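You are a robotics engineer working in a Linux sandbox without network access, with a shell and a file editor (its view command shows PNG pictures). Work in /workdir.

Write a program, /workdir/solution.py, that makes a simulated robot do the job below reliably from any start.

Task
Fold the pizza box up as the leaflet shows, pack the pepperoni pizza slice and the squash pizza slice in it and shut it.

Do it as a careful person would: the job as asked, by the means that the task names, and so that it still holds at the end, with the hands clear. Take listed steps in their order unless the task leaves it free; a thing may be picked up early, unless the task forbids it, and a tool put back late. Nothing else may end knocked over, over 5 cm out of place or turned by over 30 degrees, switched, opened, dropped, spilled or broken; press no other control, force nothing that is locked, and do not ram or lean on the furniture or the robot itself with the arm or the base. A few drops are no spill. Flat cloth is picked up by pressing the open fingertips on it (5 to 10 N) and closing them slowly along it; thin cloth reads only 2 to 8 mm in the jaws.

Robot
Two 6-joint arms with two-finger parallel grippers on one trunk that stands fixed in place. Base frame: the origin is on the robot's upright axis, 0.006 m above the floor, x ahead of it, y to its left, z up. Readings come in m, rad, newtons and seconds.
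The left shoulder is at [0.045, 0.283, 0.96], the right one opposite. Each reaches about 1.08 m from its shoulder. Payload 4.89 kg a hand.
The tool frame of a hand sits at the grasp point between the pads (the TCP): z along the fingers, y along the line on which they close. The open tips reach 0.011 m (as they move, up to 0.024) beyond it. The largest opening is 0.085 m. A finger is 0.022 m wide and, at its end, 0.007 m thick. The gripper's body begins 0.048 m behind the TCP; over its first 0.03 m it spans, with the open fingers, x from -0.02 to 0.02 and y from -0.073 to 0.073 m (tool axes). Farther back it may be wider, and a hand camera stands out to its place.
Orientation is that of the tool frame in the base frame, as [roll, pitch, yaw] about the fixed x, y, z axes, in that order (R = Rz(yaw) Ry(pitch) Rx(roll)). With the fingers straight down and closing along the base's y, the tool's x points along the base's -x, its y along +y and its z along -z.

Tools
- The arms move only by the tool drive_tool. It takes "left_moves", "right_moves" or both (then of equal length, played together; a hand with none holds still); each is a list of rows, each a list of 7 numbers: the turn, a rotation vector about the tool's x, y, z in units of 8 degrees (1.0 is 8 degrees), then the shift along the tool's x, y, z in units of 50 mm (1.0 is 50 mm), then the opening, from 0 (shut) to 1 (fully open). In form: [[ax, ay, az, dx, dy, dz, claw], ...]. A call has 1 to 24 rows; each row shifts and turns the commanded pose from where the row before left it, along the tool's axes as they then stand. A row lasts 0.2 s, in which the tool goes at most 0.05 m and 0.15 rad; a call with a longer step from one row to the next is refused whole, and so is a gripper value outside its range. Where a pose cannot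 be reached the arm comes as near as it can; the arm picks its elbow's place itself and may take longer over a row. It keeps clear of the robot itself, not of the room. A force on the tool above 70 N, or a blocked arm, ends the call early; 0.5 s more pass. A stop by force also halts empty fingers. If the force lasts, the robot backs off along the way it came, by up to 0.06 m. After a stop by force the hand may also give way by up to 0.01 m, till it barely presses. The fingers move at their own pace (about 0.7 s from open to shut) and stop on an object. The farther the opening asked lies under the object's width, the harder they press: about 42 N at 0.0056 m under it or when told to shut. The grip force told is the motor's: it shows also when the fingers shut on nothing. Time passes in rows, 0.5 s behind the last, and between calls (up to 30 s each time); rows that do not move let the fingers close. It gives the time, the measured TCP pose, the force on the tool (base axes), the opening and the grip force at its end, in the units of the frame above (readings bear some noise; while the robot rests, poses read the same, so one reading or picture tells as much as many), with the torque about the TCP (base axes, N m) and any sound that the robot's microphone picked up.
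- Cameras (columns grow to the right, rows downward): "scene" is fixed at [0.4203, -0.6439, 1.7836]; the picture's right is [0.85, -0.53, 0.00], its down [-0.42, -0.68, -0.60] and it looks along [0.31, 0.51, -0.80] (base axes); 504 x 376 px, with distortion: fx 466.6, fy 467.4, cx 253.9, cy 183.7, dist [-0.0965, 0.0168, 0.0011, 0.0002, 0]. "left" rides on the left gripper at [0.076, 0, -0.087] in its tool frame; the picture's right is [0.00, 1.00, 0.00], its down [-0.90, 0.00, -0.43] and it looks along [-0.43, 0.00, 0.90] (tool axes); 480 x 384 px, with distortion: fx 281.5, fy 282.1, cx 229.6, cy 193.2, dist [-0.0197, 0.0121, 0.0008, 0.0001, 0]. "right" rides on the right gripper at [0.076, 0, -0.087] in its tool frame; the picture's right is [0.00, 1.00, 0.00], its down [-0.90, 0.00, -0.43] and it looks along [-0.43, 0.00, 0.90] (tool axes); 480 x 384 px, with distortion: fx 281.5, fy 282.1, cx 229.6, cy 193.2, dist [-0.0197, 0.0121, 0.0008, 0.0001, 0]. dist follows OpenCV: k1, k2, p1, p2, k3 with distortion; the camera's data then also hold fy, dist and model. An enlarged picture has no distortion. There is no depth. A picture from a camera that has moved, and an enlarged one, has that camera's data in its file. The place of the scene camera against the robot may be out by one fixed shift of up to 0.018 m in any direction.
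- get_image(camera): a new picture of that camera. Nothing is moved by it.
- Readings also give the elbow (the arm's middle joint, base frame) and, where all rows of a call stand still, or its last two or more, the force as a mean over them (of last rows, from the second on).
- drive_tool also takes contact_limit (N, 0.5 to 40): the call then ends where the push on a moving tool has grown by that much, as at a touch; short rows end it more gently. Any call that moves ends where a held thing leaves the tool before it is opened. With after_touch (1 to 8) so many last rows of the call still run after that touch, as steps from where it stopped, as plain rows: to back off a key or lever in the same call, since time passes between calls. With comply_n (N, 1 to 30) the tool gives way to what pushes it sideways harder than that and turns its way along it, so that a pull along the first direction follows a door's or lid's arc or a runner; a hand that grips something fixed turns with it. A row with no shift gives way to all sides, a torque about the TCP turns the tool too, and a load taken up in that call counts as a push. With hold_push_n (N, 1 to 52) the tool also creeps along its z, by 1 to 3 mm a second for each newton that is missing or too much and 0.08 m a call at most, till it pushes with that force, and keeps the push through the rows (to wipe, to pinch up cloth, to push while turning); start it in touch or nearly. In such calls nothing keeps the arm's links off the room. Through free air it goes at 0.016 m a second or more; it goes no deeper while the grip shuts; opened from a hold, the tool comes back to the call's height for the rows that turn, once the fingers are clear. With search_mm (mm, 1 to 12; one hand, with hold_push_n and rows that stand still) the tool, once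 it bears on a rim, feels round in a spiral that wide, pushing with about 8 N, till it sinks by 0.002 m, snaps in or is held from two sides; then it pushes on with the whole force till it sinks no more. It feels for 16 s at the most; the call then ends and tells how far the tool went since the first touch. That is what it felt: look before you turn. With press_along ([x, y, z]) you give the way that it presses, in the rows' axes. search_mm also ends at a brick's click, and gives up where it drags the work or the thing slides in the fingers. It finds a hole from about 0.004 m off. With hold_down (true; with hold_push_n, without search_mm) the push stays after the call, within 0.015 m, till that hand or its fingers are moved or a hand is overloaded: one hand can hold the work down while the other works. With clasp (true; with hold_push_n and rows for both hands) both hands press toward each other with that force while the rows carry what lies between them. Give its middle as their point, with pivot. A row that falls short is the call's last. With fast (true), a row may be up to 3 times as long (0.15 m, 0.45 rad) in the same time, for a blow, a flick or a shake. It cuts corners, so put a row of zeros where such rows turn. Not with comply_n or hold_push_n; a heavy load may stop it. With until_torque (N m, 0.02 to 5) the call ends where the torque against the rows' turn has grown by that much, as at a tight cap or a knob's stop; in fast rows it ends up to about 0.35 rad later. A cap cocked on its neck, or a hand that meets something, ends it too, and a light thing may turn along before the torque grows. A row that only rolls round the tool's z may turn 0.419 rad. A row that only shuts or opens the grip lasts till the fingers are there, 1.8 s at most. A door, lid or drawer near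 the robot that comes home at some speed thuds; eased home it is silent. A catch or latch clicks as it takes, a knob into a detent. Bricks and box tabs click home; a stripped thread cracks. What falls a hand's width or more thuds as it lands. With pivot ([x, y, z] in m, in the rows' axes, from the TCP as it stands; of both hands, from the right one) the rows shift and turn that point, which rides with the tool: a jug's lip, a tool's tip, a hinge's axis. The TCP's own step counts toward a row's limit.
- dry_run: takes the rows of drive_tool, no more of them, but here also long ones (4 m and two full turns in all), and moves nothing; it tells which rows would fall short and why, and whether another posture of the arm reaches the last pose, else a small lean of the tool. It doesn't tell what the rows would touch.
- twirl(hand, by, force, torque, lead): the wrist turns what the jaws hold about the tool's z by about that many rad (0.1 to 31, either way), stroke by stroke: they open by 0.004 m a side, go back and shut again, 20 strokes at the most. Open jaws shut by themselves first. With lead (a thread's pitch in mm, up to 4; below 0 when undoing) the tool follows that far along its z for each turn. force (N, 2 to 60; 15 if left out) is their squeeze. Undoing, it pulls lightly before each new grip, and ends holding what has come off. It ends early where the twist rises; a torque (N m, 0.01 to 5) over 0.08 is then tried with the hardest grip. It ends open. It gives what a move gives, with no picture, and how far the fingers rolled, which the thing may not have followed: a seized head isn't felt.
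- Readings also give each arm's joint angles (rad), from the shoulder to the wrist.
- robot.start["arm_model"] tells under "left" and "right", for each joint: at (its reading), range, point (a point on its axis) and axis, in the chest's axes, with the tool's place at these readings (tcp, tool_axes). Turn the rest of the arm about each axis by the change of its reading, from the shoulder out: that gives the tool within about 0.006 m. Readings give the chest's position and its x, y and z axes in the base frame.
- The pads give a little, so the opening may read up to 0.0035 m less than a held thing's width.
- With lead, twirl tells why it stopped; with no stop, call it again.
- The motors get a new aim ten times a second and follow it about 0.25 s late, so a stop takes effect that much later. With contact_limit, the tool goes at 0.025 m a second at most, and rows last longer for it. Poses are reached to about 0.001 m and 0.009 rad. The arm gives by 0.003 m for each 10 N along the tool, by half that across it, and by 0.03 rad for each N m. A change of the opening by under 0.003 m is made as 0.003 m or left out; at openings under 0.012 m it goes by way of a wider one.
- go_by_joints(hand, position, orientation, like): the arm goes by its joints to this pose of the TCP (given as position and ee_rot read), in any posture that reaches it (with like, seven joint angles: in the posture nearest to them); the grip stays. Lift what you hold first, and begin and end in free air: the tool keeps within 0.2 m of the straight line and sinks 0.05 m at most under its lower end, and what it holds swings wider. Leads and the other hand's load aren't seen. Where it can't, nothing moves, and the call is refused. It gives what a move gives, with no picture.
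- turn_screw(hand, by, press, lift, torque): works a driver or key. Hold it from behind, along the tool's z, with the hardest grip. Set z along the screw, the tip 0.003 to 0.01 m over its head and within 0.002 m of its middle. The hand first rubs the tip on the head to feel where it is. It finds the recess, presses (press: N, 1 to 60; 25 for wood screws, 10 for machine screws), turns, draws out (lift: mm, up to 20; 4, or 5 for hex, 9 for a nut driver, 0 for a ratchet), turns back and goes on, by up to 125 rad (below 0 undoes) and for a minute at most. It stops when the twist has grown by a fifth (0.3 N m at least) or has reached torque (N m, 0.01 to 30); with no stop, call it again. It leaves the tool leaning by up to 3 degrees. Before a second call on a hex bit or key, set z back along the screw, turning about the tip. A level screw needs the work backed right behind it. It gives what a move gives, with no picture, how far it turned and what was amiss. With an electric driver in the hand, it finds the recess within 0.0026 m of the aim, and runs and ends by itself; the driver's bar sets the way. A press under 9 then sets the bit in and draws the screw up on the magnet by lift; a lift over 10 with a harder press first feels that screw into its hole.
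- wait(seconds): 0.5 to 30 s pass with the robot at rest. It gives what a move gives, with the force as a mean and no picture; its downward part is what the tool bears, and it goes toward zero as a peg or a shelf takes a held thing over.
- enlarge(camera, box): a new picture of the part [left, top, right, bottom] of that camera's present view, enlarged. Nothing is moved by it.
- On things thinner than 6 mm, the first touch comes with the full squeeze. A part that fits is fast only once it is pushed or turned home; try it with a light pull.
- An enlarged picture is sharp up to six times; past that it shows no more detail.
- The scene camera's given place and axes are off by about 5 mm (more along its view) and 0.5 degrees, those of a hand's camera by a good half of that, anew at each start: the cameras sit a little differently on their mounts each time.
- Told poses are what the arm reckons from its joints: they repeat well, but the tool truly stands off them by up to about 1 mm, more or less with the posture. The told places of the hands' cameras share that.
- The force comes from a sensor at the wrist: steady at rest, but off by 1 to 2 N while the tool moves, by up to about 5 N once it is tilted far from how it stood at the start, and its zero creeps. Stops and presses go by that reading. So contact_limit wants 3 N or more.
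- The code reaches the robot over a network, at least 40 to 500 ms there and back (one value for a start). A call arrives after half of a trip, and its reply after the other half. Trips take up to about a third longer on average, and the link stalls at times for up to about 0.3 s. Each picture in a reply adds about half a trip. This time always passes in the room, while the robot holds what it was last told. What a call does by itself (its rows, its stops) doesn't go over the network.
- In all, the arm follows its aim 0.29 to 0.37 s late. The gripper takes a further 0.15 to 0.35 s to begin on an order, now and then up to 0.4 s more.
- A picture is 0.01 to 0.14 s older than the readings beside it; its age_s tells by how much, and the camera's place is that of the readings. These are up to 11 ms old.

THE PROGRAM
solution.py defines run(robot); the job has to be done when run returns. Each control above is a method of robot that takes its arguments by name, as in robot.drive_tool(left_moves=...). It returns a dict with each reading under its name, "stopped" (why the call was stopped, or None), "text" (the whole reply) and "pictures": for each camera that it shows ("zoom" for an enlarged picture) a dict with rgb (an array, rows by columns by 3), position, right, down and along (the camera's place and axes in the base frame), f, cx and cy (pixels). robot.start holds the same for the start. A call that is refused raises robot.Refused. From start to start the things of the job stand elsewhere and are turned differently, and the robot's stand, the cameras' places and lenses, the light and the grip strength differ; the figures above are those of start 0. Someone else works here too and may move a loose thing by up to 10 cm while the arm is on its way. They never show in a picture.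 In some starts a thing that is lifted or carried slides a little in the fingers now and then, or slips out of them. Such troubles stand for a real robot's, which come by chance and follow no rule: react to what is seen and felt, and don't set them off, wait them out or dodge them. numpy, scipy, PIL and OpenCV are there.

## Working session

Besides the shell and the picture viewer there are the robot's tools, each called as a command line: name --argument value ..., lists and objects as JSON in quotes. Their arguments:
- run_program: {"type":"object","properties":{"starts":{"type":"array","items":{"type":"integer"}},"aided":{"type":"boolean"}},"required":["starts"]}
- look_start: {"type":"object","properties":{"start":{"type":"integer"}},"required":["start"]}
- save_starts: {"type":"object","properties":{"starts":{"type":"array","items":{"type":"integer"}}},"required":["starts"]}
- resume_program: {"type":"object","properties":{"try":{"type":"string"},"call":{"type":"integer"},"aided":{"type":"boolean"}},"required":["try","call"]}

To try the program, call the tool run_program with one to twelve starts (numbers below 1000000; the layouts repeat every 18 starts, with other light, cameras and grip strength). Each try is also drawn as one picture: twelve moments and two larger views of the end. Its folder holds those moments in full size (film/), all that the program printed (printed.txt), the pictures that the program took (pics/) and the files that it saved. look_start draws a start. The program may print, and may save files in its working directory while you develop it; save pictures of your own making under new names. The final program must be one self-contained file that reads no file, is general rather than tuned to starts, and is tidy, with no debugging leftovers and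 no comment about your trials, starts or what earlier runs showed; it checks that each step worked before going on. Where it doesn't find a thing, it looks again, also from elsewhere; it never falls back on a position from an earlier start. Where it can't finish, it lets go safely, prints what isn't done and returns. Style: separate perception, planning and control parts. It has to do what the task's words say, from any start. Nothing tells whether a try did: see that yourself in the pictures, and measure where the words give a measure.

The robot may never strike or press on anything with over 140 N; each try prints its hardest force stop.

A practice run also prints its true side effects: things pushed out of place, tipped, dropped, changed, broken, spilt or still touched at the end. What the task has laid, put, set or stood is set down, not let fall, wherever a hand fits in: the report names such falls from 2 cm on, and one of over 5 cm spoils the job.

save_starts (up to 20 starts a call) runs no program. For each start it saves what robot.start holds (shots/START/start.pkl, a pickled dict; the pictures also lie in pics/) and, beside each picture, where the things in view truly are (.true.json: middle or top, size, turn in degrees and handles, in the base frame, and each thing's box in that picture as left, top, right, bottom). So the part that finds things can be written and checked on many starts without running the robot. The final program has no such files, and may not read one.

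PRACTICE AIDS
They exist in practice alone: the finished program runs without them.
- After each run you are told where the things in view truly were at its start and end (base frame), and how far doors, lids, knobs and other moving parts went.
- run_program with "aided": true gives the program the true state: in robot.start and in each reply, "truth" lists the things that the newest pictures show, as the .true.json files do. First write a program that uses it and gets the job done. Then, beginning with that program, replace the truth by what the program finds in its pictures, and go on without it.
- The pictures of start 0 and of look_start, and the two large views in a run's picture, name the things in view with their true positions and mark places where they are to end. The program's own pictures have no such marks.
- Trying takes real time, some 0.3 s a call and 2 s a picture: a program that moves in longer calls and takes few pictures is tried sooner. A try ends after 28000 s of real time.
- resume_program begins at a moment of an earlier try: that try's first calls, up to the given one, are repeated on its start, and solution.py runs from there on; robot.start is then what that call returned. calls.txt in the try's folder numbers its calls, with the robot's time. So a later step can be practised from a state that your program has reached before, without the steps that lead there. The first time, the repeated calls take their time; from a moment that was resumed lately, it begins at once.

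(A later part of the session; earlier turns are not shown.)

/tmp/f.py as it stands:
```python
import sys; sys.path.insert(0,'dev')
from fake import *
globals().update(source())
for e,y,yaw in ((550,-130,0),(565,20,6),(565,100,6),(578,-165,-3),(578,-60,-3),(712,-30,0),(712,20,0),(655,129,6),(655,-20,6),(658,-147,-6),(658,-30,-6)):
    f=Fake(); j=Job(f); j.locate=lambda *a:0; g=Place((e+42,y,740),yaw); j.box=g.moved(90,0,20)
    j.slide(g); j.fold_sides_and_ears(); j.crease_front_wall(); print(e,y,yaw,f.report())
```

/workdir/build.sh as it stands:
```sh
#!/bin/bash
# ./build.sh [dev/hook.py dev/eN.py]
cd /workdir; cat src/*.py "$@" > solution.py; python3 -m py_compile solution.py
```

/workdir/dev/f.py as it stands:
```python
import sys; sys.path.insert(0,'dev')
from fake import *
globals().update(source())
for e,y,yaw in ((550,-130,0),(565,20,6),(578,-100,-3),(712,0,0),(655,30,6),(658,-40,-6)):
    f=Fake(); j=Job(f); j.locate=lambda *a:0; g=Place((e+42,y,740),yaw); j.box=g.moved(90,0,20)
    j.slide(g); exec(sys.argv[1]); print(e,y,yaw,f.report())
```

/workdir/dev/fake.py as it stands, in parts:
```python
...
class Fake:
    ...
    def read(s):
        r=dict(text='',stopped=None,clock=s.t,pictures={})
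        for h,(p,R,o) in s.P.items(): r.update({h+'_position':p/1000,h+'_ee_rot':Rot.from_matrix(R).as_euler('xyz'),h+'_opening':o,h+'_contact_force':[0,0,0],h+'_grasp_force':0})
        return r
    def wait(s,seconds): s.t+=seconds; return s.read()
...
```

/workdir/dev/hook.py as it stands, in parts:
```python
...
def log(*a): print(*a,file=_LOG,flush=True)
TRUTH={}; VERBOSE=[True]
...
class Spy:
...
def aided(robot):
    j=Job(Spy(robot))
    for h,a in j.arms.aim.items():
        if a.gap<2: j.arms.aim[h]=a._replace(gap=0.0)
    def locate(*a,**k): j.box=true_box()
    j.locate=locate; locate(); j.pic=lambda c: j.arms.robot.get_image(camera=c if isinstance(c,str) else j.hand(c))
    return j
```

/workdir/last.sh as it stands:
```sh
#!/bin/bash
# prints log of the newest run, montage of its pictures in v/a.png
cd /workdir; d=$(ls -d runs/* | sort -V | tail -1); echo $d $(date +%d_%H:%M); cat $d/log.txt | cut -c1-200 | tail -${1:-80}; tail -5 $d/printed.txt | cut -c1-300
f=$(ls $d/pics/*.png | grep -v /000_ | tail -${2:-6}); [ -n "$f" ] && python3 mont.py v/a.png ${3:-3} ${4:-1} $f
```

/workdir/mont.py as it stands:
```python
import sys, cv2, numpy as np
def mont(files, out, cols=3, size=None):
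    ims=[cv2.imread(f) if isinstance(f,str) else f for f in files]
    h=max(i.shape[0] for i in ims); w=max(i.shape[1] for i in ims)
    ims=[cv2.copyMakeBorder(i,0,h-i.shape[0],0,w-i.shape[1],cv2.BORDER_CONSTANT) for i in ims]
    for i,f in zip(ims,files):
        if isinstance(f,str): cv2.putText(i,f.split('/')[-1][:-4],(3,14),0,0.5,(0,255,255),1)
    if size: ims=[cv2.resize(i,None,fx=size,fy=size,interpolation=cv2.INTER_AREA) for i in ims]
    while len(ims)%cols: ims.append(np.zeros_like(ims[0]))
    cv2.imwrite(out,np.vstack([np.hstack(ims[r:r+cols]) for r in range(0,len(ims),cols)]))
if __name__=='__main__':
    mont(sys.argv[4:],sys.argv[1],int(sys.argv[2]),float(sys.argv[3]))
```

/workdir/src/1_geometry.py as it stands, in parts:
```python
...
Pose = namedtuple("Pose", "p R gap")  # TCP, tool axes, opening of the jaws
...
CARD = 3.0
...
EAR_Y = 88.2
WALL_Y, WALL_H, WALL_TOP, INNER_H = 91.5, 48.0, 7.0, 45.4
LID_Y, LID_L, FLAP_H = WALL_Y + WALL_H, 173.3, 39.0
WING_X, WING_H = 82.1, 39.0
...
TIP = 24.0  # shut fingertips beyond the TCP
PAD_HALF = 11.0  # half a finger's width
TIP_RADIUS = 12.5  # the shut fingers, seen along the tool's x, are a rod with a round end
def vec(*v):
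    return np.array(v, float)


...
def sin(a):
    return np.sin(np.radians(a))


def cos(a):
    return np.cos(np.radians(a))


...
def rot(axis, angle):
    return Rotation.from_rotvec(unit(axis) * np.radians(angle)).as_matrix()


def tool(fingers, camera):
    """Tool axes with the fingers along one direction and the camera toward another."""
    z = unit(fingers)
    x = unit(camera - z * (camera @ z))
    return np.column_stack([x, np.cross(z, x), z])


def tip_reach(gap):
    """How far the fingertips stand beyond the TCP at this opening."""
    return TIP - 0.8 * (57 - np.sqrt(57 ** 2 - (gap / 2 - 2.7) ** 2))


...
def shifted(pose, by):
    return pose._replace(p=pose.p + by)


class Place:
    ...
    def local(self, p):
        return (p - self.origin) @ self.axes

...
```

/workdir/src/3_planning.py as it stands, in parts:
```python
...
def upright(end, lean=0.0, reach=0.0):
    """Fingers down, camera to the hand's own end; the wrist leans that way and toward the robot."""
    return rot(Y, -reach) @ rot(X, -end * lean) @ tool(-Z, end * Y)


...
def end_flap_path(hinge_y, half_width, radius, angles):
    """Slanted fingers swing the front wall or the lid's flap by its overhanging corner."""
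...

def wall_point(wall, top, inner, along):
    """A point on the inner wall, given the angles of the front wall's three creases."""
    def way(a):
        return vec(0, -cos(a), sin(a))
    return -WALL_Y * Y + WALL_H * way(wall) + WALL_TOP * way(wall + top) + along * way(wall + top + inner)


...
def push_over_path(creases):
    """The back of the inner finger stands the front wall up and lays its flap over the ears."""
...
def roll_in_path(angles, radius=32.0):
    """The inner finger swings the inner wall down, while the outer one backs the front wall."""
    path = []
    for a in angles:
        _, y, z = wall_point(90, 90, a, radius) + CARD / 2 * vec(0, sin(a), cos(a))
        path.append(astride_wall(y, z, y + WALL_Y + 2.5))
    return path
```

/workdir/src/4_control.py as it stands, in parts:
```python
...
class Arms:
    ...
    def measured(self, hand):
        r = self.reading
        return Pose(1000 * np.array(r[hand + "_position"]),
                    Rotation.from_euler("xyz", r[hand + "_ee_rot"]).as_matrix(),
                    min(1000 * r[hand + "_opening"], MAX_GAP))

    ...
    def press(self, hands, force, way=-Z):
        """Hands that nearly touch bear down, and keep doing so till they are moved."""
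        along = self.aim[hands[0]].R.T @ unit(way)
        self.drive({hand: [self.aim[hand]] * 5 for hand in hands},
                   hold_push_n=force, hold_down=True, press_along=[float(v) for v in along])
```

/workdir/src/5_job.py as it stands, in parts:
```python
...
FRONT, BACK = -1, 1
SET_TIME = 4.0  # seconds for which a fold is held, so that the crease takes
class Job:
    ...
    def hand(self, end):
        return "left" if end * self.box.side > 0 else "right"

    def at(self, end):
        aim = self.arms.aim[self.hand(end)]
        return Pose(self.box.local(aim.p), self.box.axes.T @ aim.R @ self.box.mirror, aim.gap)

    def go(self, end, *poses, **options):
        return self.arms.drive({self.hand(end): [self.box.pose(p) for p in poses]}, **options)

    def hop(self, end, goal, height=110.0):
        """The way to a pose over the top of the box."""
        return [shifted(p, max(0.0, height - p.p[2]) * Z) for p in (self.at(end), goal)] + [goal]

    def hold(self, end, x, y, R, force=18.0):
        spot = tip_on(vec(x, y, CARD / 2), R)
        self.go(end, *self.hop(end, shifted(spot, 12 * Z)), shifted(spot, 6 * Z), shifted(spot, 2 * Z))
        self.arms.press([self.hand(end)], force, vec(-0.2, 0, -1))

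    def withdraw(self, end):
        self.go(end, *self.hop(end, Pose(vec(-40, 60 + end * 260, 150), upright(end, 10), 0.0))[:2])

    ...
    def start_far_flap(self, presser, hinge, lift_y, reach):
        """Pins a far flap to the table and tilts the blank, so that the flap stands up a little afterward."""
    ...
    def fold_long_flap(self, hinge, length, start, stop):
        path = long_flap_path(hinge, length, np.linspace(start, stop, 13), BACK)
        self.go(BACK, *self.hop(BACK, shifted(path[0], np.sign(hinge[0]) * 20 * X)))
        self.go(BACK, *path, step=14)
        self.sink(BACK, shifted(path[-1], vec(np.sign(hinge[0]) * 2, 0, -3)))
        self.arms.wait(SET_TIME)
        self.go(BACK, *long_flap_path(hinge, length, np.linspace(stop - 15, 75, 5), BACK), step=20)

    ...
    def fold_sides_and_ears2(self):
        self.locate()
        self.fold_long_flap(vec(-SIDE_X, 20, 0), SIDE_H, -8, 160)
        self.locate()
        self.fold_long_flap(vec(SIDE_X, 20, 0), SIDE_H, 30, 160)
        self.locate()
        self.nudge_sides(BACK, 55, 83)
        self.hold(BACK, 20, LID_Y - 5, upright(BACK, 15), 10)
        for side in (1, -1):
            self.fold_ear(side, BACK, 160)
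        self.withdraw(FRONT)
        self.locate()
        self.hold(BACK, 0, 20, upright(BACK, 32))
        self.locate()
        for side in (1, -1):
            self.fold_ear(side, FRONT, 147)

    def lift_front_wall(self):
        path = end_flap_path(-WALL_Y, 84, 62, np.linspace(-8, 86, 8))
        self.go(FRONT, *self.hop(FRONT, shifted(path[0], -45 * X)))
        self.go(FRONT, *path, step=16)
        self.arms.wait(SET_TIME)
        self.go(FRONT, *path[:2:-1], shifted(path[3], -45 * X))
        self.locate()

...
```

```bash
cd /workdir && ./last.sh 100 1 1 1
```

```text
runs/026_start1 03_23:28
0 aided RS20 BW4 piz[739,-22,749,6,0] pep[896,-441,767,-7,0] squ[915,-342,767,-14,0]
2 fold_long_flap LS143 LF-16 LB-16 piz[743,-22,749,5,0] L[-15,-2,10]
3 sink LS147 LF-29 LB-29 L[-8,-2,14]
4 sink LS151 LF-42 LB-42 L[-4,-2,15]
5 sink LS157 LF-65 LB-65 L[0,-1,12]
6 sink LS159 LF-71 LB-71 L[0,-2,14]
7 fold_long_flap LF-73 LB-73
8 fold_long_flap LS94 LF-40 LB-40
10 fold_long_flap RS141 RF-12 RB-12 BW2 piz[739,-22,749,6,0] L[12,1,4]
11 sink RS143 RF-19 RB-19 L[2,3,14]
12 sink RS145 RF-24 RB-24 L[1,2,16]
13 sink RS147 RF-28 RB-28 L[1,2,18]
14 sink RF-33 RB-33 L[1,2,19]
15 sink RS154 RF-53 RB-53 L[-1,1,18]
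16 sink RS159 RF-71 RB-71 L[-2,1,17]
17 fold_long_flap RF-73 RB-73
18 fold_long_flap RS94 RF-40 RB-40
20 nudge_sides RS82 piz[741,-21,749,6,0]
22 nudge_sides LS76
24 hold BW-0 L[0,1,10]
25 fold_ear BW2
26 fold_ear RS86 RB159
28 fold_ear RB92
30 fold_ear LS85 LB166
32 fold_ear LB96
34 hold L[-3,-1,6]
35 hold L[-2,-2,19]
37 fold_ear RF148
39 fold_ear RF85
41 fold_ear LF155
43 fold_ear LF90
45 lift_front_wal RF90 FW89 R[-1,-4,1]
47 lift_front_wal RF85 FW49
49 nudge_sides RS92 RF89
51 nudge_sides LS92
roll
53 roll_over FW90 WT71 IW12 R[0,0,5] grip 47.5/2.7
54 roll_over IW14 R[0,-6,10] grip 45.5/8.1
55 roll_over IW11 R[0,-8,12] grip 45.2/8.0
56 roll_over IW13 R[1,-4,10] grip 46.5/5.8
57 roll_over WT74 R[1,0,8] grip 47.2/3.9
58 roll_over FW86 WT82 R[2,1,6] grip 47.5/3.3
59 roll_over FW82 WT84 grip 46.9/3.5 >>stopped in row 4 (right hand): the held thing left the tool; the commanded pose is now the
60 roll_over FW78 WT86 IW11 R[-4,-1,5]
61 roll_over FW80 IW9 grip 41.3/2.1 >>stopped in row 1 (right hand): the held thing left the tool; the commanded pose is now the
62 roll_over WT88 R[-2,-1,8] grip 40.3/4.6
63 roll_over FW55 WT51 IW4 >>stopped in row 2 (right hand): the held thing left the tool; the commanded pose is now the
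64 roll_over FW52
65 run WT50
```

```bash
cd /workdir && tail -3 runs/026_start1/calls.txt && cat > dev/e10.py <<'E'
def run(robot):
    j=aided(robot)
    path = push_over_path(((45,0),(70,1),(88,5),(90,30),(90,60),(90,75),(90,88)))
    j.go(FRONT, *j.hop(FRONT, shifted(path[0], -12 * Y), 130))
    for i,p in enumerate(path):
        j.go(FRONT,p,step=8); log(i,j.arms.reading['right_opening'])
        if i>1: j.pic(FRONT)
    p=roll_in_path([15])[0]; j.go(FRONT,p,p); j.pic(FRONT)
E
./build.sh dev/hook.py dev/e10.py
```

```text
76 195.5 s drive_tool
77 196.4 s drive_tool
78 196.5 s get_image
```

resume_program --try "026_start1" --call 64 --aided true

```text
start 1: the program ran to its end; ended at 188 s after 15 calls; force stops 0; side effects: pizza box is still touched; pizza box front is still touched; pizza box inner is still touched; picture: runs/027_start1/film.png
truly, at the start (base frame, m): pizza box middle [0.854, -0.034, 0.749], turned 30.0 degrees; pepperoni pizza slice middle [0.896, -0.441, 0.767], turned -7.0 degrees; pizza box inside top [0.853, -0.033, 0.75], turned 30.0 degrees; squash pizza slice middle [0.915, -0.342, 0.767], turned -14.0 degrees; pizza box left lid wing middle [0.651, 0.114, 0.749], turned to 0.0 degrees (shut 90.0, open 0.0); pizza box left back ear middle [0.7, 0.01, 0.749], turned to 0.0 degrees (shut 90.0, open 0.0); pizza box lid middle [0.74, 0.161, 0.749], turned to -0.0 degrees (shut 90.0, open 0.0); pizza box lid flap middle [0.687, 0.253, 0.749], turned to 0.0 degrees (shut 90.0, open 0.0); pizza box back wall middle [0.796, 0.066, 0.749], turned to -0.0 degrees (shut 90.0, open 0.0); pizza box left side middle [0.758, -0.09, 0.749], turned to 0.0 degrees (shut 90.0, open 0.0); pizza box right lid wing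 middle [0.826, 0.215, 0.749], turned to 0.0 degrees (shut 90.0, open 0.0)
truly, at the end (base frame, m): pizza box middle [0.741, -0.022, 0.749], turned 6.0 degrees; pepperoni pizza slice middle [0.896, -0.441, 0.767], turned -7.0 degrees; pizza box inside top [0.741, -0.02, 0.75], turned 6.0 degrees; squash pizza slice middle [0.915, -0.342, 0.767], turned -14.0 degrees; pizza box wall top middle [0.75, -0.11, 0.798], turned to 73.6 degrees (shut 90.0, open 0.0); pizza box inner wall middle [0.747, -0.084, 0.794], turned to 28.5 degrees (shut 90.0, open 0.0); pizza box front wall middle [0.75, -0.113, 0.773], turned to 89.6 degrees (shut 90.0, open 0.0); pizza box right front ear middle [0.806, -0.104, 0.772], turned to 89.6 degrees (shut 90.0, open 0.0); pizza box left back ear middle [0.674, 0.058, 0.772], turned to 95.9 degrees (shut 90.0, open 0.0); pizza box right back ear middle [0.791, 0.071, 0.772], turned to 92.2 degrees (shut 90.0, open 0.0); pizza box left side middle [0.655, -0.03, 0.773], turned to 91.6 degrees (shut 90.0, open 0.0); pizza box right side middle [0.826, -0.013, 0.773], turned to 91.9 degrees (shut 90.0, open 0.0); pizza box back wall middle [0.729, 0.094, 0.749], turned to 1.7 degrees (shut 90.0, open 0.0); pizza box lid middle [0.718, 0.203, 0.751], turned to -1.3 degrees (shut 90.0, open 0.0); pizza box left lid wing middle [0.618, 0.197, 0.751], turned to -0.0 degrees (shut 90.0, open 0.0); pizza box right lid wing middle [0.818, 0.217, 0.751], turned to 1.4 degrees (shut 90.0, open 0.0)
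truly, parts that move: pizza box left lid wing turns from 90 (shut) to 0 (open) degrees: 0 at the start, 0 to 0 on the way, -0 at the end; pizza box left back ear turns from 90 (shut) to 0 (open) degrees: 0 at the start, -72.9 to 165.8 on the way, 95.9 at the end; pizza box lid turns from 90 (shut) to 0 (open) degrees: -0 at the start, -1.5 to -0 on the way, -1.3 at the end; pizza box lid flap turns from 90 (shut) to 0 (open) degrees: 0 at the start, 0 to 0 on the way, 0 at the end; pizza box back wall turns from 90 (shut) to 0 (open) degrees: -0 at the start, -0 to 4 on the way, 1.7 at the end; pizza box left side turns from 90 (shut) to 0 (open) degrees: 0 at the start, 0 to 159.1 on the way, 91.6 at the end; pizza box right lid wing turns from 90 (shut) to 0 (open) degrees: 0 at the start, 0 to 1.4 on the way, 1.4 at the end; pizza box front wall turns from 90 (shut) to 0 (open) degrees: 0.2 at the start, 0 to 90.6 on the way, 89.6 at the end
```

```bash
cd /workdir && ./last.sh 100 6 3 0.8
```

```text
runs/027_start1 03_23:33
0 aided LS92 RS92 LF90 RF88 LB96 RB92 FW48 BW2 piz[741,-22,749,6,0] pep[896,-441,767,-7,0] squ[915,-342,767,-14,0]
2 run R[-2,-3,3]
0 0.0439
3 run FW71 WT2 IW2
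1 0.0446
4 run FW88 WT4
2 0.0439
6 run RF90 FW91 WT15 IW12
3 0.0446
8 run WT41
4 0.0452
10 run WT55
5 0.0459
12 run WT69 IW14 R[2,0,5]
6 0.0459
14 run WT74 IW28 R[0,-2,6] grip 41.6/1.8
```

View /workdir/v/a.png

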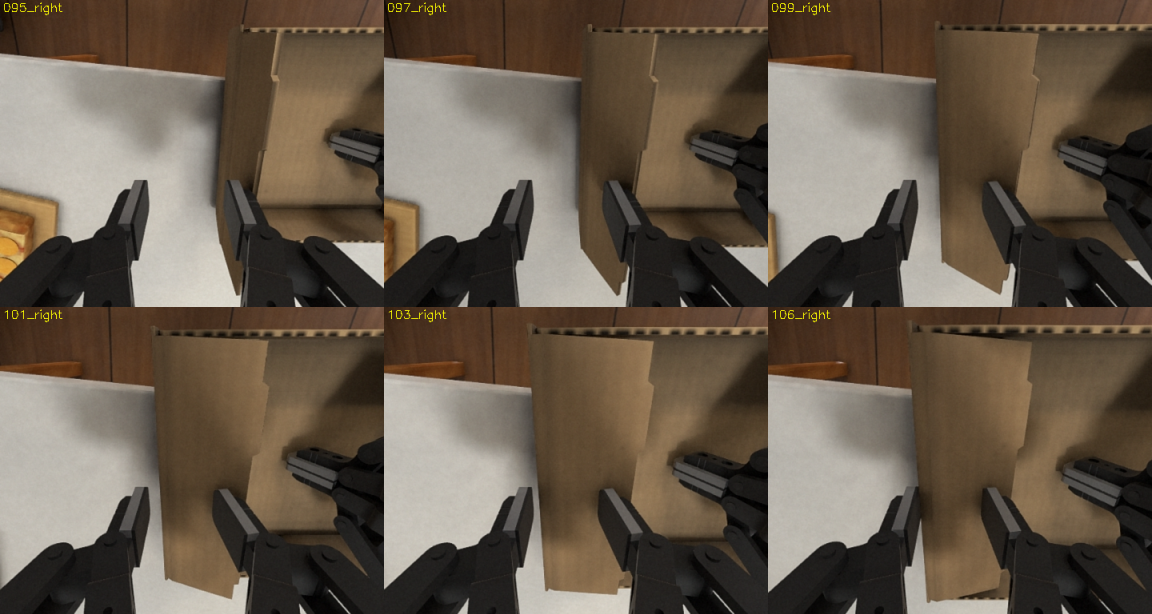

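```bash
cd /workdir
cat > dev/e10.py <<'E'
def ball(q,R=tool(-Z,-X)): return Pose(q-(TIP-TIP_RADIUS)*R[:,2],R,0.0)
def onplate(A,B,C,r=35,gap=0):
    a=A+B+C; return ball(wall_point(A,B,C,r)+vec(0,-sin(a),-cos(a))*(14+gap))
def run(robot):
    j=aided(robot)
    j.go(FRONT,*j.hop(FRONT,onplate(45,0,0,33,10),130))
    j.go(FRONT,*[onplate(*a,33) for a in ((45,0,0),(70,1,1),(88,4,2),(90,20,12),(90,45,12),(90,70,14),(90,78,28),(90,80,45),(90,80,60))],step=8)
    p=onplate(90,80,72,33); log(p.p)
    for dy,dz in ((0,0),(3,1),(6,2),(9,3),(12,4),(15,4),(18,4),(21,3),(21,0)):
        j.go(FRONT,*[shifted(p,vec(0,-dy,dz))]*2); log(dy,j.box.local(j.arms.measured('right').p))
    j.pic(FRONT)
    j.go(FRONT,shifted(p,10*Y),shifted(p,10*Y+80*Z)); j.pic(FRONT); j.pic(BACK)
E
./build.sh dev/hook.py dev/e10.py
```

```text
(no output)
```

resume_program --try "026_start1" --call 64 --aided true

```text
start 1: the program ran to its end; ended at 194 s after 16 calls; force stops 0; side effects: pizza box is still touched; picture: runs/028_start1/film.png
truly, at the start (base frame, m): pizza box middle [0.854, -0.034, 0.749], turned 30.0 degrees; pepperoni pizza slice middle [0.896, -0.441, 0.767], turned -7.0 degrees; pizza box inside top [0.853, -0.033, 0.75], turned 30.0 degrees; squash pizza slice middle [0.915, -0.342, 0.767], turned -14.0 degrees; pizza box left lid wing middle [0.651, 0.114, 0.749], turned to 0.0 degrees (shut 90.0, open 0.0); pizza box left back ear middle [0.7, 0.01, 0.749], turned to 0.0 degrees (shut 90.0, open 0.0); pizza box lid middle [0.74, 0.161, 0.749], turned to -0.0 degrees (shut 90.0, open 0.0); pizza box lid flap middle [0.687, 0.253, 0.749], turned to 0.0 degrees (shut 90.0, open 0.0); pizza box back wall middle [0.796, 0.066, 0.749],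 turned to -0.0 degrees (shut 90.0, open 0.0); pizza box left side middle [0.758, -0.09, 0.749], turned to 0.0 degrees (shut 90.0, open 0.0); pizza box right lid wing middle [0.826, 0.215, 0.749], turned to 0.0 degrees (shut 90.0, open 0.0)
truly, at the end (base frame, m): pizza box middle [0.742, -0.026, 0.749], turned 6.0 degrees; pepperoni pizza slice middle [0.896, -0.441, 0.767], turned -7.0 degrees; pizza box inside top [0.741, -0.025, 0.75], turned 6.0 degrees; squash pizza slice middle [0.915, -0.342, 0.767], turned -14.0 degrees; pizza box left back ear middle [0.674, 0.052, 0.772], turned to 95.8 degrees (shut 90.0, open 0.0); pizza box inner wall middle [0.752, -0.126, 0.807], turned to 34.1 degrees (shut 90.0, open 0.0); pizza box right back ear middle [0.791, 0.067, 0.772], turned to 92.1 degrees (shut 90.0, open 0.0); pizza box left side middle [0.656, -0.035, 0.773], turned to 91.2 degrees (shut 90.0, open 0.0); pizza box right side middle [0.827, -0.017, 0.773], turned to 91.5 degrees (shut 90.0, open 0.0); pizza box back wall middle [0.729, 0.089, 0.75], turned to 2.1 degrees (shut 90.0, open 0.0); pizza box wall top middle [0.754, -0.146, 0.79], turned to 56.6 degrees (shut 90.0, open 0.0); pizza box front wall middle [0.753, -0.132, 0.768], turned to 51.7 degrees (shut 90.0, open 0.0); pizza box left front ear middle [0.695, -0.12, 0.772], turned to 89.3 degrees (shut 90.0, open 0.0); pizza box right front ear middle [0.807, -0.109, 0.772], turned to 88.5 degrees (shut 90.0, open 0.0); pizza box lid middle [0.717, 0.199, 0.751], turned to -1.7 degrees (shut 90.0, open 0.0); pizza box left lid wing middle [0.617, 0.191, 0.751], turned to -0.0 degrees (shut 90.0, open 0.0)
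truly, parts that move: pizza box left lid wing turns from 90 (shut) to 0 (open) degrees: 0 at the start, 0 to 0 on the way, -0 at the end; pizza box left back ear turns from 90 (shut) to 0 (open) degrees: 0 at the start, 0 to 95.9 on the way, 95.8 at the end; pizza box lid turns from 90 (shut) to 0 (open) degrees: -0 at the start, -1.7 to -0 on the way, -1.7 at the end; pizza box lid flap turns from 90 (shut) to 0 (open) degrees: 0 at the start, 0 to 0 on the way, 0 at the end; pizza box back wall turns from 90 (shut) to 0 (open) degrees: -0 at the start, -0 to 2.1 on the way, 2.1 at the end; pizza box left side turns from 90 (shut) to 0 (open) degrees: 0 at the start, 0 to 91.6 on the way, 91.2 at the end; pizza box right lid wing turns from 90 (shut) to 0 (open) degrees: 0 at the start, 0 to 0 on the way, 0 at the end; pizza box left front ear turns from 90 (shut) to 0 (open) degrees: 89.7 at the start, 89.3 to 90.1 on the way, 89.3 at the end
```

```bash
cd /workdir && ./last.sh 100 3 3 0.8
```

```text
runs/028_start1 03_23:34
0 aided LS92 RS92 LF90 RF88 LB96 RB92 FW48 BW2 piz[741,-22,749,6,0] pep[896,-441,767,-7,0] squ[915,-342,767,-14,0]
1 run FW66 WT-32 IW-40 piz[741,-20,749,6,0] R[2,-6,3]
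2 run FW90 WT87 IW36
3 run WT98 R[0,2,5]
[  0.  -56.8  38.2]
4 run IW48 R[0,3,6]
0 [  0.8 -54.8  40.5]
5 run IW51 R[0,5,2]
3 [  0.7 -57.   40.1]
6 run IW55 R[1,6,0]
6 [ -0.4 -59.9  39.9]
7 run IW60 R[0,6,-1]
9 [ -0.3 -62.8  39.8]
8 run FW89 piz[742,-22,749,6,0] R[-1,9,-1]
12 [ -0.7 -64.8  40.6]
9 run piz[742,-24,749,6,0] R[-1,12,0]
15 [ -0.8 -66.7  41.2]
10 run LD-2 R[-3,16,0]
18 [ -0.7 -68.2  41.7]
11 run IW62 piz[742,-27,749,6,0] R[-4,18,3]
21 [ -0.6 -70.5  42.3]
12 run R[-4,17,8]
21 [ -0.7 -70.6  42.3]
14 run FW52 WT57 IW34
```

View /workdir/v/a.png

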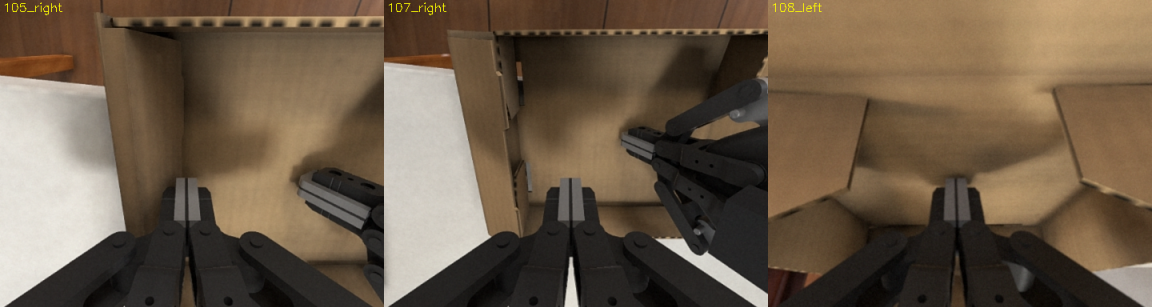

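```bash
cd /workdir && cat > dev/e10.py <<'E'
def ball(q,R=tool(-Z,-X)): return Pose(q-(TIP-TIP_RADIUS)*R[:,2],R,0.0)
def onplate(A,B,C,r=35,gap=0):
    a=A+B+C; return ball(wall_point(A,B,C,r)+vec(0,-sin(a),-cos(a))*(14+gap))
def run(robot):
    j=aided(robot)
    j.arms.press(['left'],35,vec(-.1,0,-1))
    j.go(FRONT,*j.hop(FRONT,shifted(onplate(45,0,0,45),-25*Y),130))
    j.go(FRONT,*[onplate(*a) for a in ((45,0,0,45),(70,1,1,38),(88,4,2,34),(90,20,12,34),(90,45,12,34),(90,70,14,34),(90,90,15,35),(90,95,30,36),(90,95,45,37),(90,95,60,38))],step=8)
    p=ball(vec(0,-55,15.5)); log(p.p)
    for dy in (0,4,8,12,16,20,24,28,32):
        j.go(FRONT,*[shifted(p,vec(0,-dy,0))]*2); log(dy,j.box.local(j.arms.measured('right').p))
        if TRUTH['inner wall']['now']+TRUTH['wall top']['now']>178: break
    j.pic(FRONT)
    j.go(FRONT,shifted(p,10*Y),shifted(p,10*Y+90*Z)); j.pic(FRONT); j.pic(BACK)
E
./build.sh dev/hook.py dev/e10.py
```

```text
(no output)
```

resume_program --try "026_start1" --call 64 --aided true

```text
start 1: the program crashed; ended at 196 s after 13 calls; force stops 1, the hardest at 70 N; side effects: pizza box is still touched; pizza box inner is still touched; picture: runs/029_start1/film.png
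truly, at the start (base frame, m): pizza box middle [0.854, -0.034, 0.749], turned 30.0 degrees; pepperoni pizza slice middle [0.896, -0.441, 0.767], turned -7.0 degrees; pizza box inside top [0.853, -0.033, 0.75], turned 30.0 degrees; squash pizza slice middle [0.915, -0.342, 0.767], turned -14.0 degrees; pizza box left lid wing middle [0.651, 0.114, 0.749], turned to 0.0 degrees (shut 90.0, open 0.0); pizza box left back ear middle [0.7, 0.01, 0.749], turned to 0.0 degrees (shut 90.0, open 0.0); pizza box lid middle [0.74, 0.161, 0.749], turned to -0.0 degrees (shut 90.0, open 0.0); pizza box lid flap middle [0.687, 0.253, 0.749], turned to 0.0 degrees (shut 90.0, open 0.0); pizza box back wall middle [0.796, 0.066, 0.749], turned to -0.0 degrees (shut 90.0, open 0.0); pizza box left side middle [0.758, -0.09, 0.749], turned to 0.0 degrees (shut 90.0, open 0.0); pizza box right lid wing middle [0.826, 0.215, 0.749], turned to 0.0 degrees (shut 90.0, open 0.0)
truly, at the end (base frame, m): pizza box middle [0.743, -0.038, 0.749], turned 5.0 degrees; pepperoni pizza slice middle [0.896, -0.441, 0.767], turned -7.0 degrees; pizza box inside top [0.743, -0.036, 0.75], turned 5.0 degrees; squash pizza slice middle [0.915, -0.342, 0.767], turned -14.0 degrees; pizza box inner wall middle [0.75, -0.114, 0.776], turned to 69.1 degrees (shut 90.0, open 0.0); pizza box front wall middle [0.752, -0.13, 0.773], turned to 88.3 degrees (shut 90.0, open 0.0); pizza box wall top middle [0.751, -0.127, 0.797], turned to 87.3 degrees (shut 90.0, open 0.0); pizza box right front ear middle [0.808, -0.121, 0.772], turned to 89.6 degrees (shut 90.0, open 0.0); pizza box left front ear middle [0.695, -0.131, 0.772], turned to 89.6 degrees (shut 90.0, open 0.0); pizza box left back ear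 middle [0.676, 0.042, 0.772], turned to 95.7 degrees (shut 90.0, open 0.0); pizza box right back ear middle [0.793, 0.055, 0.772], turned to 92.0 degrees (shut 90.0, open 0.0); pizza box back wall middle [0.732, 0.077, 0.75], turned to 3.2 degrees (shut 90.0, open 0.0); pizza box left side middle [0.657, -0.046, 0.773], turned to 91.5 degrees (shut 90.0, open 0.0); pizza box right side middle [0.828, -0.03, 0.773], turned to 91.5 degrees (shut 90.0, open 0.0); pizza box lid middle [0.721, 0.187, 0.753], turned to -2.2 degrees (shut 90.0, open 0.0); pizza box left lid wing middle [0.621, 0.181, 0.753], turned to -0.0 degrees (shut 90.0, open 0.0)
truly, parts that move: pizza box left lid wing turns from 90 (shut) to 0 (open) degrees: 0 at the start, 0 to 0 on the way, -0 at the end; pizza box left back ear turns from 90 (shut) to 0 (open) degrees: 0 at the start, 0 to 95.9 on the way, 95.7 at the end; pizza box lid turns from 90 (shut) to 0 (open) degrees: -0 at the start, -2.2 to -0 on the way, -2.2 at the end; pizza box lid flap turns from 90 (shut) to 0 (open) degrees: 0 at the start, 0 to 0 on the way, 0 at the end; pizza box back wall turns from 90 (shut) to 0 (open) degrees: -0 at the start, -0 to 3.2 on the way, 3.2 at the end; pizza box left side turns from 90 (shut) to 0 (open) degrees: 0 at the start, 0 to 91.6 on the way, 91.5 at the end; pizza box right lid wing turns from 90 (shut) to 0 (open) degrees: 0 at the start, 0 to 0 on the way, 0 at the end; pizza box left front ear turns from 90 (shut) to 0 (open) degrees: 89.7 at the start, 89.6 to 90 on the way, 89.6 at the end
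Traceback (most recent call last):
  File "solution.py", line 504, in run
    j.go(FRONT,*[shifted(p,vec(0,-dy,0))]*2); log(dy,j.box.local(j.arms.measured('right').p))
    ~~~~^^^^^^^^^^^^^^^^^^^^^^^^^^^^^^^^^^^^
  File "solution.py", line 318, in go
    return self.arms.drive({self.hand(end): [self.box.pose(p) for p in poses]}, **options)
           ~~~~~~~~~~~~~~~^^^^^^^^^^^^^^^^^^^^^^^^^^^^^^^^^^^^^^^^^^^^^^^^^^^^^^^^^^^^^^^^
  File "solution.py", line 281, in drive
    raise Trouble(stopped)
<run_path>.Trouble: stopped in row 2 (left hand): the force on the tool passed its limit at 70 N (the readings are from after the stop); the commanded pose is now the measured one
```

```bash
cd /workdir && ./last.sh 100 3 3 0.8
```

```text
runs/029_start1 03_23:36
0 aided LS92 RS92 LF90 RF88 LB96 RB92 FW48 BW2 piz[741,-22,749,6,0] pep[896,-441,767,-7,0] squ[915,-342,767,-14,0]
1 run L[-4,0,36]
3 run FW90 WT70 IW17 R[0,-3,4]
4 run WT99 IW50 R[0,2,4]
[  0. -55.  27.]
5 run IW52
0 [  1. -53.  29.]
6 run IW57
4 [  1.2 -56.1  27.1]
7 run FW89 IW61 R[1,8,1]
8 [  0.8 -59.   27.7]
8 run WT97 R[0,16,-1]
12 [  0.5 -60.   27.8]
9 run IW63 piz[741,-25,749,6,0] R[-2,21,-1]
16 [  0.4 -62.1  27.9]
10 run WT94 IW66 LD-2 piz[741,-27,749,5,0] R[-1,24,0]
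20 [  0.2 -64.9  28.1]
11 run WT90 IW72 piz[742,-29,749,5,0] R[-1,26,1]
24 [  0.4 -68.4  28.9]
12 run WT88 IW75 R[-2,31,3]
28 [  0.2 -70.4  29.6]
13 run IW70 BW3 piz[743,-37,749,5,0] >>stops so far: 1, the hardest at 70 N >>stopped in row 2 (left hand): the force on the tool passed its limit at 70 N (the readings
    return self.arms.drive({self.hand(end): [self.box.pose(p) for p in poses]}, **options)
           ~~~~~~~~~~~~~~~^^^^^^^^^^^^^^^^^^^^^^^^^^^^^^^^^^^^^^^^^^^^^^^^^^^^^^^^^^^^^^^^
  File "solution.py", line 281, in drive
    raise Trouble(stopped)
<run_path>.Trouble: stopped in row 2 (left hand): the force on the tool passed its limit at 70 N (the readings are from after the stop); the commanded pose is now the measured onels: cannot access 'runs/029_start1/pics/*.png': No such file or directory
```

```bash
cd /workdir
cat > dev/e10.py <<'E'
def jaws(tip,lean,gap=None):
    R=rot(X,lean)@tool(-Z,-X)
    if gap is None: gap=(tip[1]+WALL_Y+3)/cos(lean)
    return Pose(tip-R@vec(0,gap/2,tip_reach(gap)),R,gap)
def face(A,B,C,r): a=A+B+C; return wall_point(A,B,C,r)-1.5*vec(0,sin(a),cos(a))
def run(robot):
    j=aided(robot)
    path=[jaws(face(*a)-6*Y,35,56) for a in ((45,0,0,40),(70,1,1,36),(88,4,2,34),(90,20,12,34),(90,45,12,36))]+[jaws(face(90,70,14,35),35,56)]
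    j.go(FRONT,*j.hop(FRONT,shifted(path[0],-25*Y),130))
    j.go(FRONT,*path,step=8); j.pic(FRONT)
    for d,r,l in ((15,35,33),(30,35,30),(45,36,25),(58,38,18),(66,41,8)):
        j.go(FRONT,*[jaws(face(90,90,d,r),l)]*2); log(d,j.at(FRONT).gap)
    j.pic(FRONT)
    R=tool(-Z,-X)
    for y,z,g in ((-83,4,14),(-86,4,0),(-88,5,0),(-88,8,0),(-88,11,0)):
        j.go(FRONT,*[Pose(vec(0,y,z+TIP),R,g)]*4); log(y,z,g)
        if j.arms.reading['right_opening']<.0115: break
    j.go(FRONT,*[Pose(vec(0,-88,3+TIP),R,0)]*3); j.pic(FRONT)
    j.go(FRONT,Pose(vec(0,-88,3+TIP),R,40)); j.go(FRONT,Pose(vec(0,-88,120),R,40)); j.pic(FRONT)
E
./build.sh dev/hook.py dev/e10.py
```

```text
(no output)
```

resume_program --try "026_start1" --call 64 --aided true

```text
start 1: the program ran to its end; ended at 202 s after 18 calls; force stops 0; side effects: pizza box is still touched; picture: runs/030_start1/film.png
truly, at the start (base frame, m): pizza box middle [0.854, -0.034, 0.749], turned 30.0 degrees; pepperoni pizza slice middle [0.896, -0.441, 0.767], turned -7.0 degrees; pizza box inside top [0.853, -0.033, 0.75], turned 30.0 degrees; squash pizza slice middle [0.915, -0.342, 0.767], turned -14.0 degrees; pizza box left lid wing middle [0.651, 0.114, 0.749], turned to 0.0 degrees (shut 90.0, open 0.0); pizza box left back ear middle [0.7, 0.01, 0.749], turned to 0.0 degrees (shut 90.0, open 0.0); pizza box lid middle [0.74, 0.161, 0.749], turned to -0.0 degrees (shut 90.0, open 0.0); pizza box lid flap middle [0.687, 0.253, 0.749], turned to 0.0 degrees (shut 90.0, open 0.0); pizza box back wall middle [0.796, 0.066, 0.749], turned to -0.0 degrees (shut 90.0, open 0.0); pizza box left side middle [0.758, -0.09, 0.749], turned to 0.0 degrees (shut 90.0, open 0.0);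 pizza box right lid wing middle [0.826, 0.215, 0.749], turned to 0.0 degrees (shut 90.0, open 0.0)
truly, at the end (base frame, m): pizza box middle [0.741, -0.022, 0.749], turned 6.0 degrees; pepperoni pizza slice middle [0.896, -0.441, 0.767], turned -7.0 degrees; pizza box inside top [0.741, -0.02, 0.75], turned 6.0 degrees; squash pizza slice middle [0.915, -0.342, 0.767], turned -14.0 degrees; pizza box wall top middle [0.75, -0.11, 0.798], turned to 77.2 degrees (shut 90.0, open 0.0); pizza box left back ear middle [0.674, 0.057, 0.772], turned to 95.9 degrees (shut 90.0, open 0.0); pizza box right back ear middle [0.791, 0.071, 0.772], turned to 92.2 degrees (shut 90.0, open 0.0); pizza box left side middle [0.656, -0.031, 0.773], turned to 91.6 degrees (shut 90.0, open 0.0); pizza box right side middle [0.826, -0.014, 0.773], turned to 91.6 degrees (shut 90.0, open 0.0); pizza box inner wall middle [0.749, -0.106, 0.775], turned to 101.7 degrees (shut 90.0, open 0.0); pizza box back wall middle [0.73, 0.093, 0.749], turned to 1.7 degrees (shut 90.0, open 0.0); pizza box front wall middle [0.75, -0.113, 0.773], turned to 89.6 degrees (shut 90.0, open 0.0); pizza box left front ear middle [0.693, -0.116, 0.772], turned to 89.6 degrees (shut 90.0, open 0.0); pizza box right front ear middle [0.806, -0.104, 0.772], turned to 89.6 degrees (shut 90.0, open 0.0); pizza box lid middle [0.719, 0.203, 0.751], turned to -1.3 degrees (shut 90.0, open 0.0); pizza box left lid wing middle [0.618, 0.196, 0.751], turned to -0.0 degrees (shut 90.0, open 0.0)
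truly, parts that move: pizza box left lid wing turns from 90 (shut) to 0 (open) degrees: 0 at the start, 0 to 0 on the way, -0 at the end; pizza box left back ear turns from 90 (shut) to 0 (open) degrees: 0 at the start, 0 to 95.9 on the way, 95.9 at the end; pizza box lid turns from 90 (shut) to 0 (open) degrees: -0 at the start, -1.3 to -0 on the way, -1.3 at the end; pizza box lid flap turns from 90 (shut) to 0 (open) degrees: 0 at the start, 0 to 0 on the way, 0 at the end; pizza box back wall turns from 90 (shut) to 0 (open) degrees: -0 at the start, -0 to 1.7 on the way, 1.7 at the end; pizza box left side turns from 90 (shut) to 0 (open) degrees: 0 at the start, 0 to 91.6 on the way, 91.6 at the end; pizza box right lid wing turns from 90 (shut) to 0 (open) degrees: 0 at the start, 0 to 0 on the way, 0 at the end; pizza box left front ear turns from 90 (shut) to 0 (open) degrees: 89.7 at the start, 89.6 to 90.1 on the way, 89.6 at the end
```

```bash
cd /workdir && ./last.sh 100 4 4 0.65
```

```text
runs/030_start1 03_23:38
0 aided LS92 RS92 LF90 RF88 LB96 RB92 FW48 BW2 piz[741,-22,749,6,0] pep[896,-441,767,-7,0] squ[915,-342,767,-14,0]
2 run FW90 WT66 IW13 R[1,-4,4] grip 57.8/1.7
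4 run WT70 IW32 R[0,-2,5]
15 52.69724988208621
5 run WT82 IW34
30 47.41303078757695
6 run FW88 WT97
45 40.29150451624538
7 run IW44 grip 33.3/1.6 >>stopped in row 2 (right hand): the held thing left the tool; the commanded pose is now the
8 run IW46 R[0,2,4] grip 33.3/2.1
58 33.02538140157054
9 run IW54 R[0,2,4] grip 28.7/1.7
66 28.32214976719702
11 run IW63 R[-2,4,5] grip 24.4/23.6
-83 4 14
12 run WT84 IW82 R[-3,5,6] grip 20.5/19.0
-86 4 0
13 run FW90 WT71 IW109 R[-2,-2,5] grip 9.2/17.1
-88 5 0
14 run R[-3,-1,9] grip 9.2/17.3
16 run WT76 IW102
```

View /workdir/v/a.png

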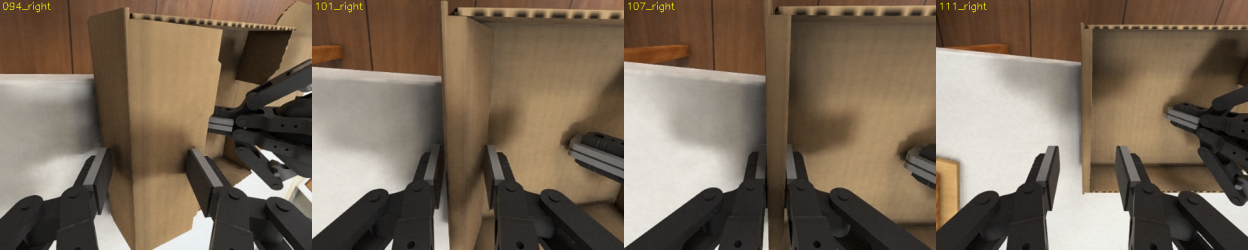

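```bash
cd /workdir
python3 - <<'E'
s=open('src/3_planning.py').read()
a=s.index("def wall_point")
s=s[:a]+'''def on_end_panel(end, *links):
    """The outside of the last of a chain of panels, given as (length, angle of the crease before it)."""
    point, total = vec(0, end * WALL_Y, 0), 0.0
    for length, angle in links:
        total += angle
        point = point + length * vec(0, end * cos(total), sin(total))
    return point + CARD / 2 * vec(0, end * sin(total), -cos(total))


def astride(end, tip, lean, gap=None):
    """Jaws across an end wall, placed by the inner fingertip; unless told, the outer one backs the wall."""
    R = rot(X, -end * lean) @ tool(-Z, -X)
    gap = (WALL_Y + 3 - end * tip[1]) / cos(lean) if gap is None else gap
    return Pose(tip - R @ vec(0, -end * gap / 2, tip_reach(gap)), R, gap)


def on_inner_wall(wall, top, inner, along):
    return on_end_panel(-1, (WALL_H, wall), (WALL_TOP, top), (along, inner))


def push_over_path():
    """The inner finger stands the front wall up and lays the inner wall over the ears."""
    stages = (45, 0, 0, 40), (70, 1, 1, 36), (88, 4, 2, 34), (90, 20, 12, 34), (90, 45, 12, 36)
    tips = [on_inner_wall(*stage) - 6 * Y for stage in stages] + [on_inner_wall(90, 70, 14, 35)]
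    return [astride(-1, tip, 35, 56) for tip in tips]


def roll_in_path():
    """The jaws close and come upright as they swing the inner wall down, till its tabs meet the base."""
    stages = (15, 35, 33), (30, 35, 30), (45, 36, 25), (58, 38, 18), (66, 41, 8)
    return [astride(-1, on_inner_wall(90, 90, inner, along), lean) for inner, along, lean in stages]


def on_front_wall(height, gap, inward=0.0):
    """Upright jaws over the finished front wall, with their tips at this height."""
    return Pose(vec(0, -EAR_Y + inward, height + TIP), tool(-Z, -X), gap)


def lid_edge_path(stages):
    """Slanted fingers on the near rim of the lid, for pairs of angles of back wall and lid."""
    R = upright(1, 0, 45)
    tips = [on_end_panel(1, (WALL_H, wall), (60, lid)) + vec(-55, PAD_HALF, 4.6) for wall, lid in stages]
    return [Pose(tip - TIP * R[:, 2], R, 0.0) for tip in tips]
'''
open('src/3_planning.py','w').write(s)

s=open('src/5_job.py').read()
s=s.replace("        self.hold(BACK, 20, LID_Y - 5, upright(BACK, 15), 10)\n","")
a=s.index("    def lift_front_wall")
s=s[:a]+'''    def swing_end_flap(self, end, path):
        self.go(end, *self.hop(end, shifted(path[0], -45 * X)))
        self.go(end, *path, step=16)

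    def lift_front_wall(self):
        path = end_flap_path(-WALL_Y, 84, 62, np.linspace(-8, 86, 8))
        self.swing_end_flap(FRONT, path)
        self.arms.wait(SET_TIME)
        self.go(FRONT, *path[:2:-1], shifted(path[3], -45 * X))
        self.locate()

    def roll_over(self):
        path = push_over_path()
        self.go(FRONT, *self.hop(FRONT, shifted(path[0], -25 * Y), 130))
        self.go(FRONT, *path, step=8)
        for pose in roll_in_path():
            self.go(FRONT, pose, pose)
        self.go(FRONT, *[on_front_wall(4, 14, 5)] * 4)
        for height, inward in ((4, 2), (5, 0), (8, 0), (11, 0)):
            self.go(FRONT, *[on_front_wall(height, 0, inward)] * 4)
            if self.arms.measured(self.hand(FRONT)).gap < 11.5:
                break
        self.go(FRONT, on_front_wall(4, 40))
        self.go(FRONT, on_front_wall(70, 40))

    def seat_tabs(self):
        self.go(FRONT, on_front_wall(70, 0))
        self.go(FRONT, on_front_wall(58, 0), on_front_wall(53, 0))
        self.arms.press([self.hand(FRONT)], 35)
        self.withdraw(FRONT)

    def fold_wings_and_flap(self):
        self.start_far_flap(BACK, vec(WING_X, 255, 0), 205, WING_X + WING_H)
        self.withdraw(BACK)
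        self.locate()
        self.hold(FRONT, 0, 185, upright(FRONT, 25))
        self.locate()
        self.fold_long_flap(vec(-WING_X, 235, 0), WING_H, -8, 165)
        self.locate()
        self.fold_long_flap(vec(WING_X, 235, 0), WING_H, 30, 165)
        self.locate()
        path = end_flap_path(LID_Y + LID_L, 68, 26, np.linspace(-15, 135, 11))
        self.swing_end_flap(BACK, path)
        self.arms.wait(SET_TIME)
        self.go(BACK, path[-3], shifted(path[-3], 30 * Y))

    def raise_lid(self):
        self.locate()
        self.hold(FRONT, 0, 0, upright(FRONT, 20))
        self.locate()
        over = lid_edge_path(((88, 0), (90, 20), (90, 40), (90, 55), (90, 68)))
        self.swing_end_flap(BACK, end_flap_path(WALL_Y, 84, 62, np.linspace(-8, 86, 8)))
        for p in over:
            self.go(BACK, p, step=12)
        self.arms.wait(SET_TIME)
        back = lid_edge_path(((80, 50), (65, 40), (48, 30)))
        self.go(BACK, *back, shifted(back[-1], -70 * X), step=16)
'''
open('src/5_job.py','w').write(s)
E
python3 dev/f.py "j.fold_sides_and_ears(); j.lift_front_wall(); j.nudge_sides(FRONT,130,98); j.roll_over(); j.seat_tabs(); j.fold_wings_and_flap(); j.raise_lid()"
```

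```text
550 -130 0 280s 
565 20 6 280s fold_long_flap:q3=-0.00048 fold_long_flap:q4=0.0038 swing_end_flap:q3=0.03 swing_end_flap:q4=0.079
578 -100 -3 279s 
712 0 0 281s fold_long_flap:reach=7.7
655 30 6 280s 
658 -40 -6 280s 
```

```bash
cd /workdir && tail -1 runs/030_start1/calls.txt; cat > dev/e10.py <<'E'
def run(robot):
    j=aided(robot)
    j.seat_tabs(); j.fold_wings_and_flap(); j.pic(BACK); j.raise_lid(); j.withdraw(FRONT); j.pic(FRONT); j.pic('scene')
E
./build.sh dev/hook.py dev/e10.py
```

```text
82 202.0 s get_image
```

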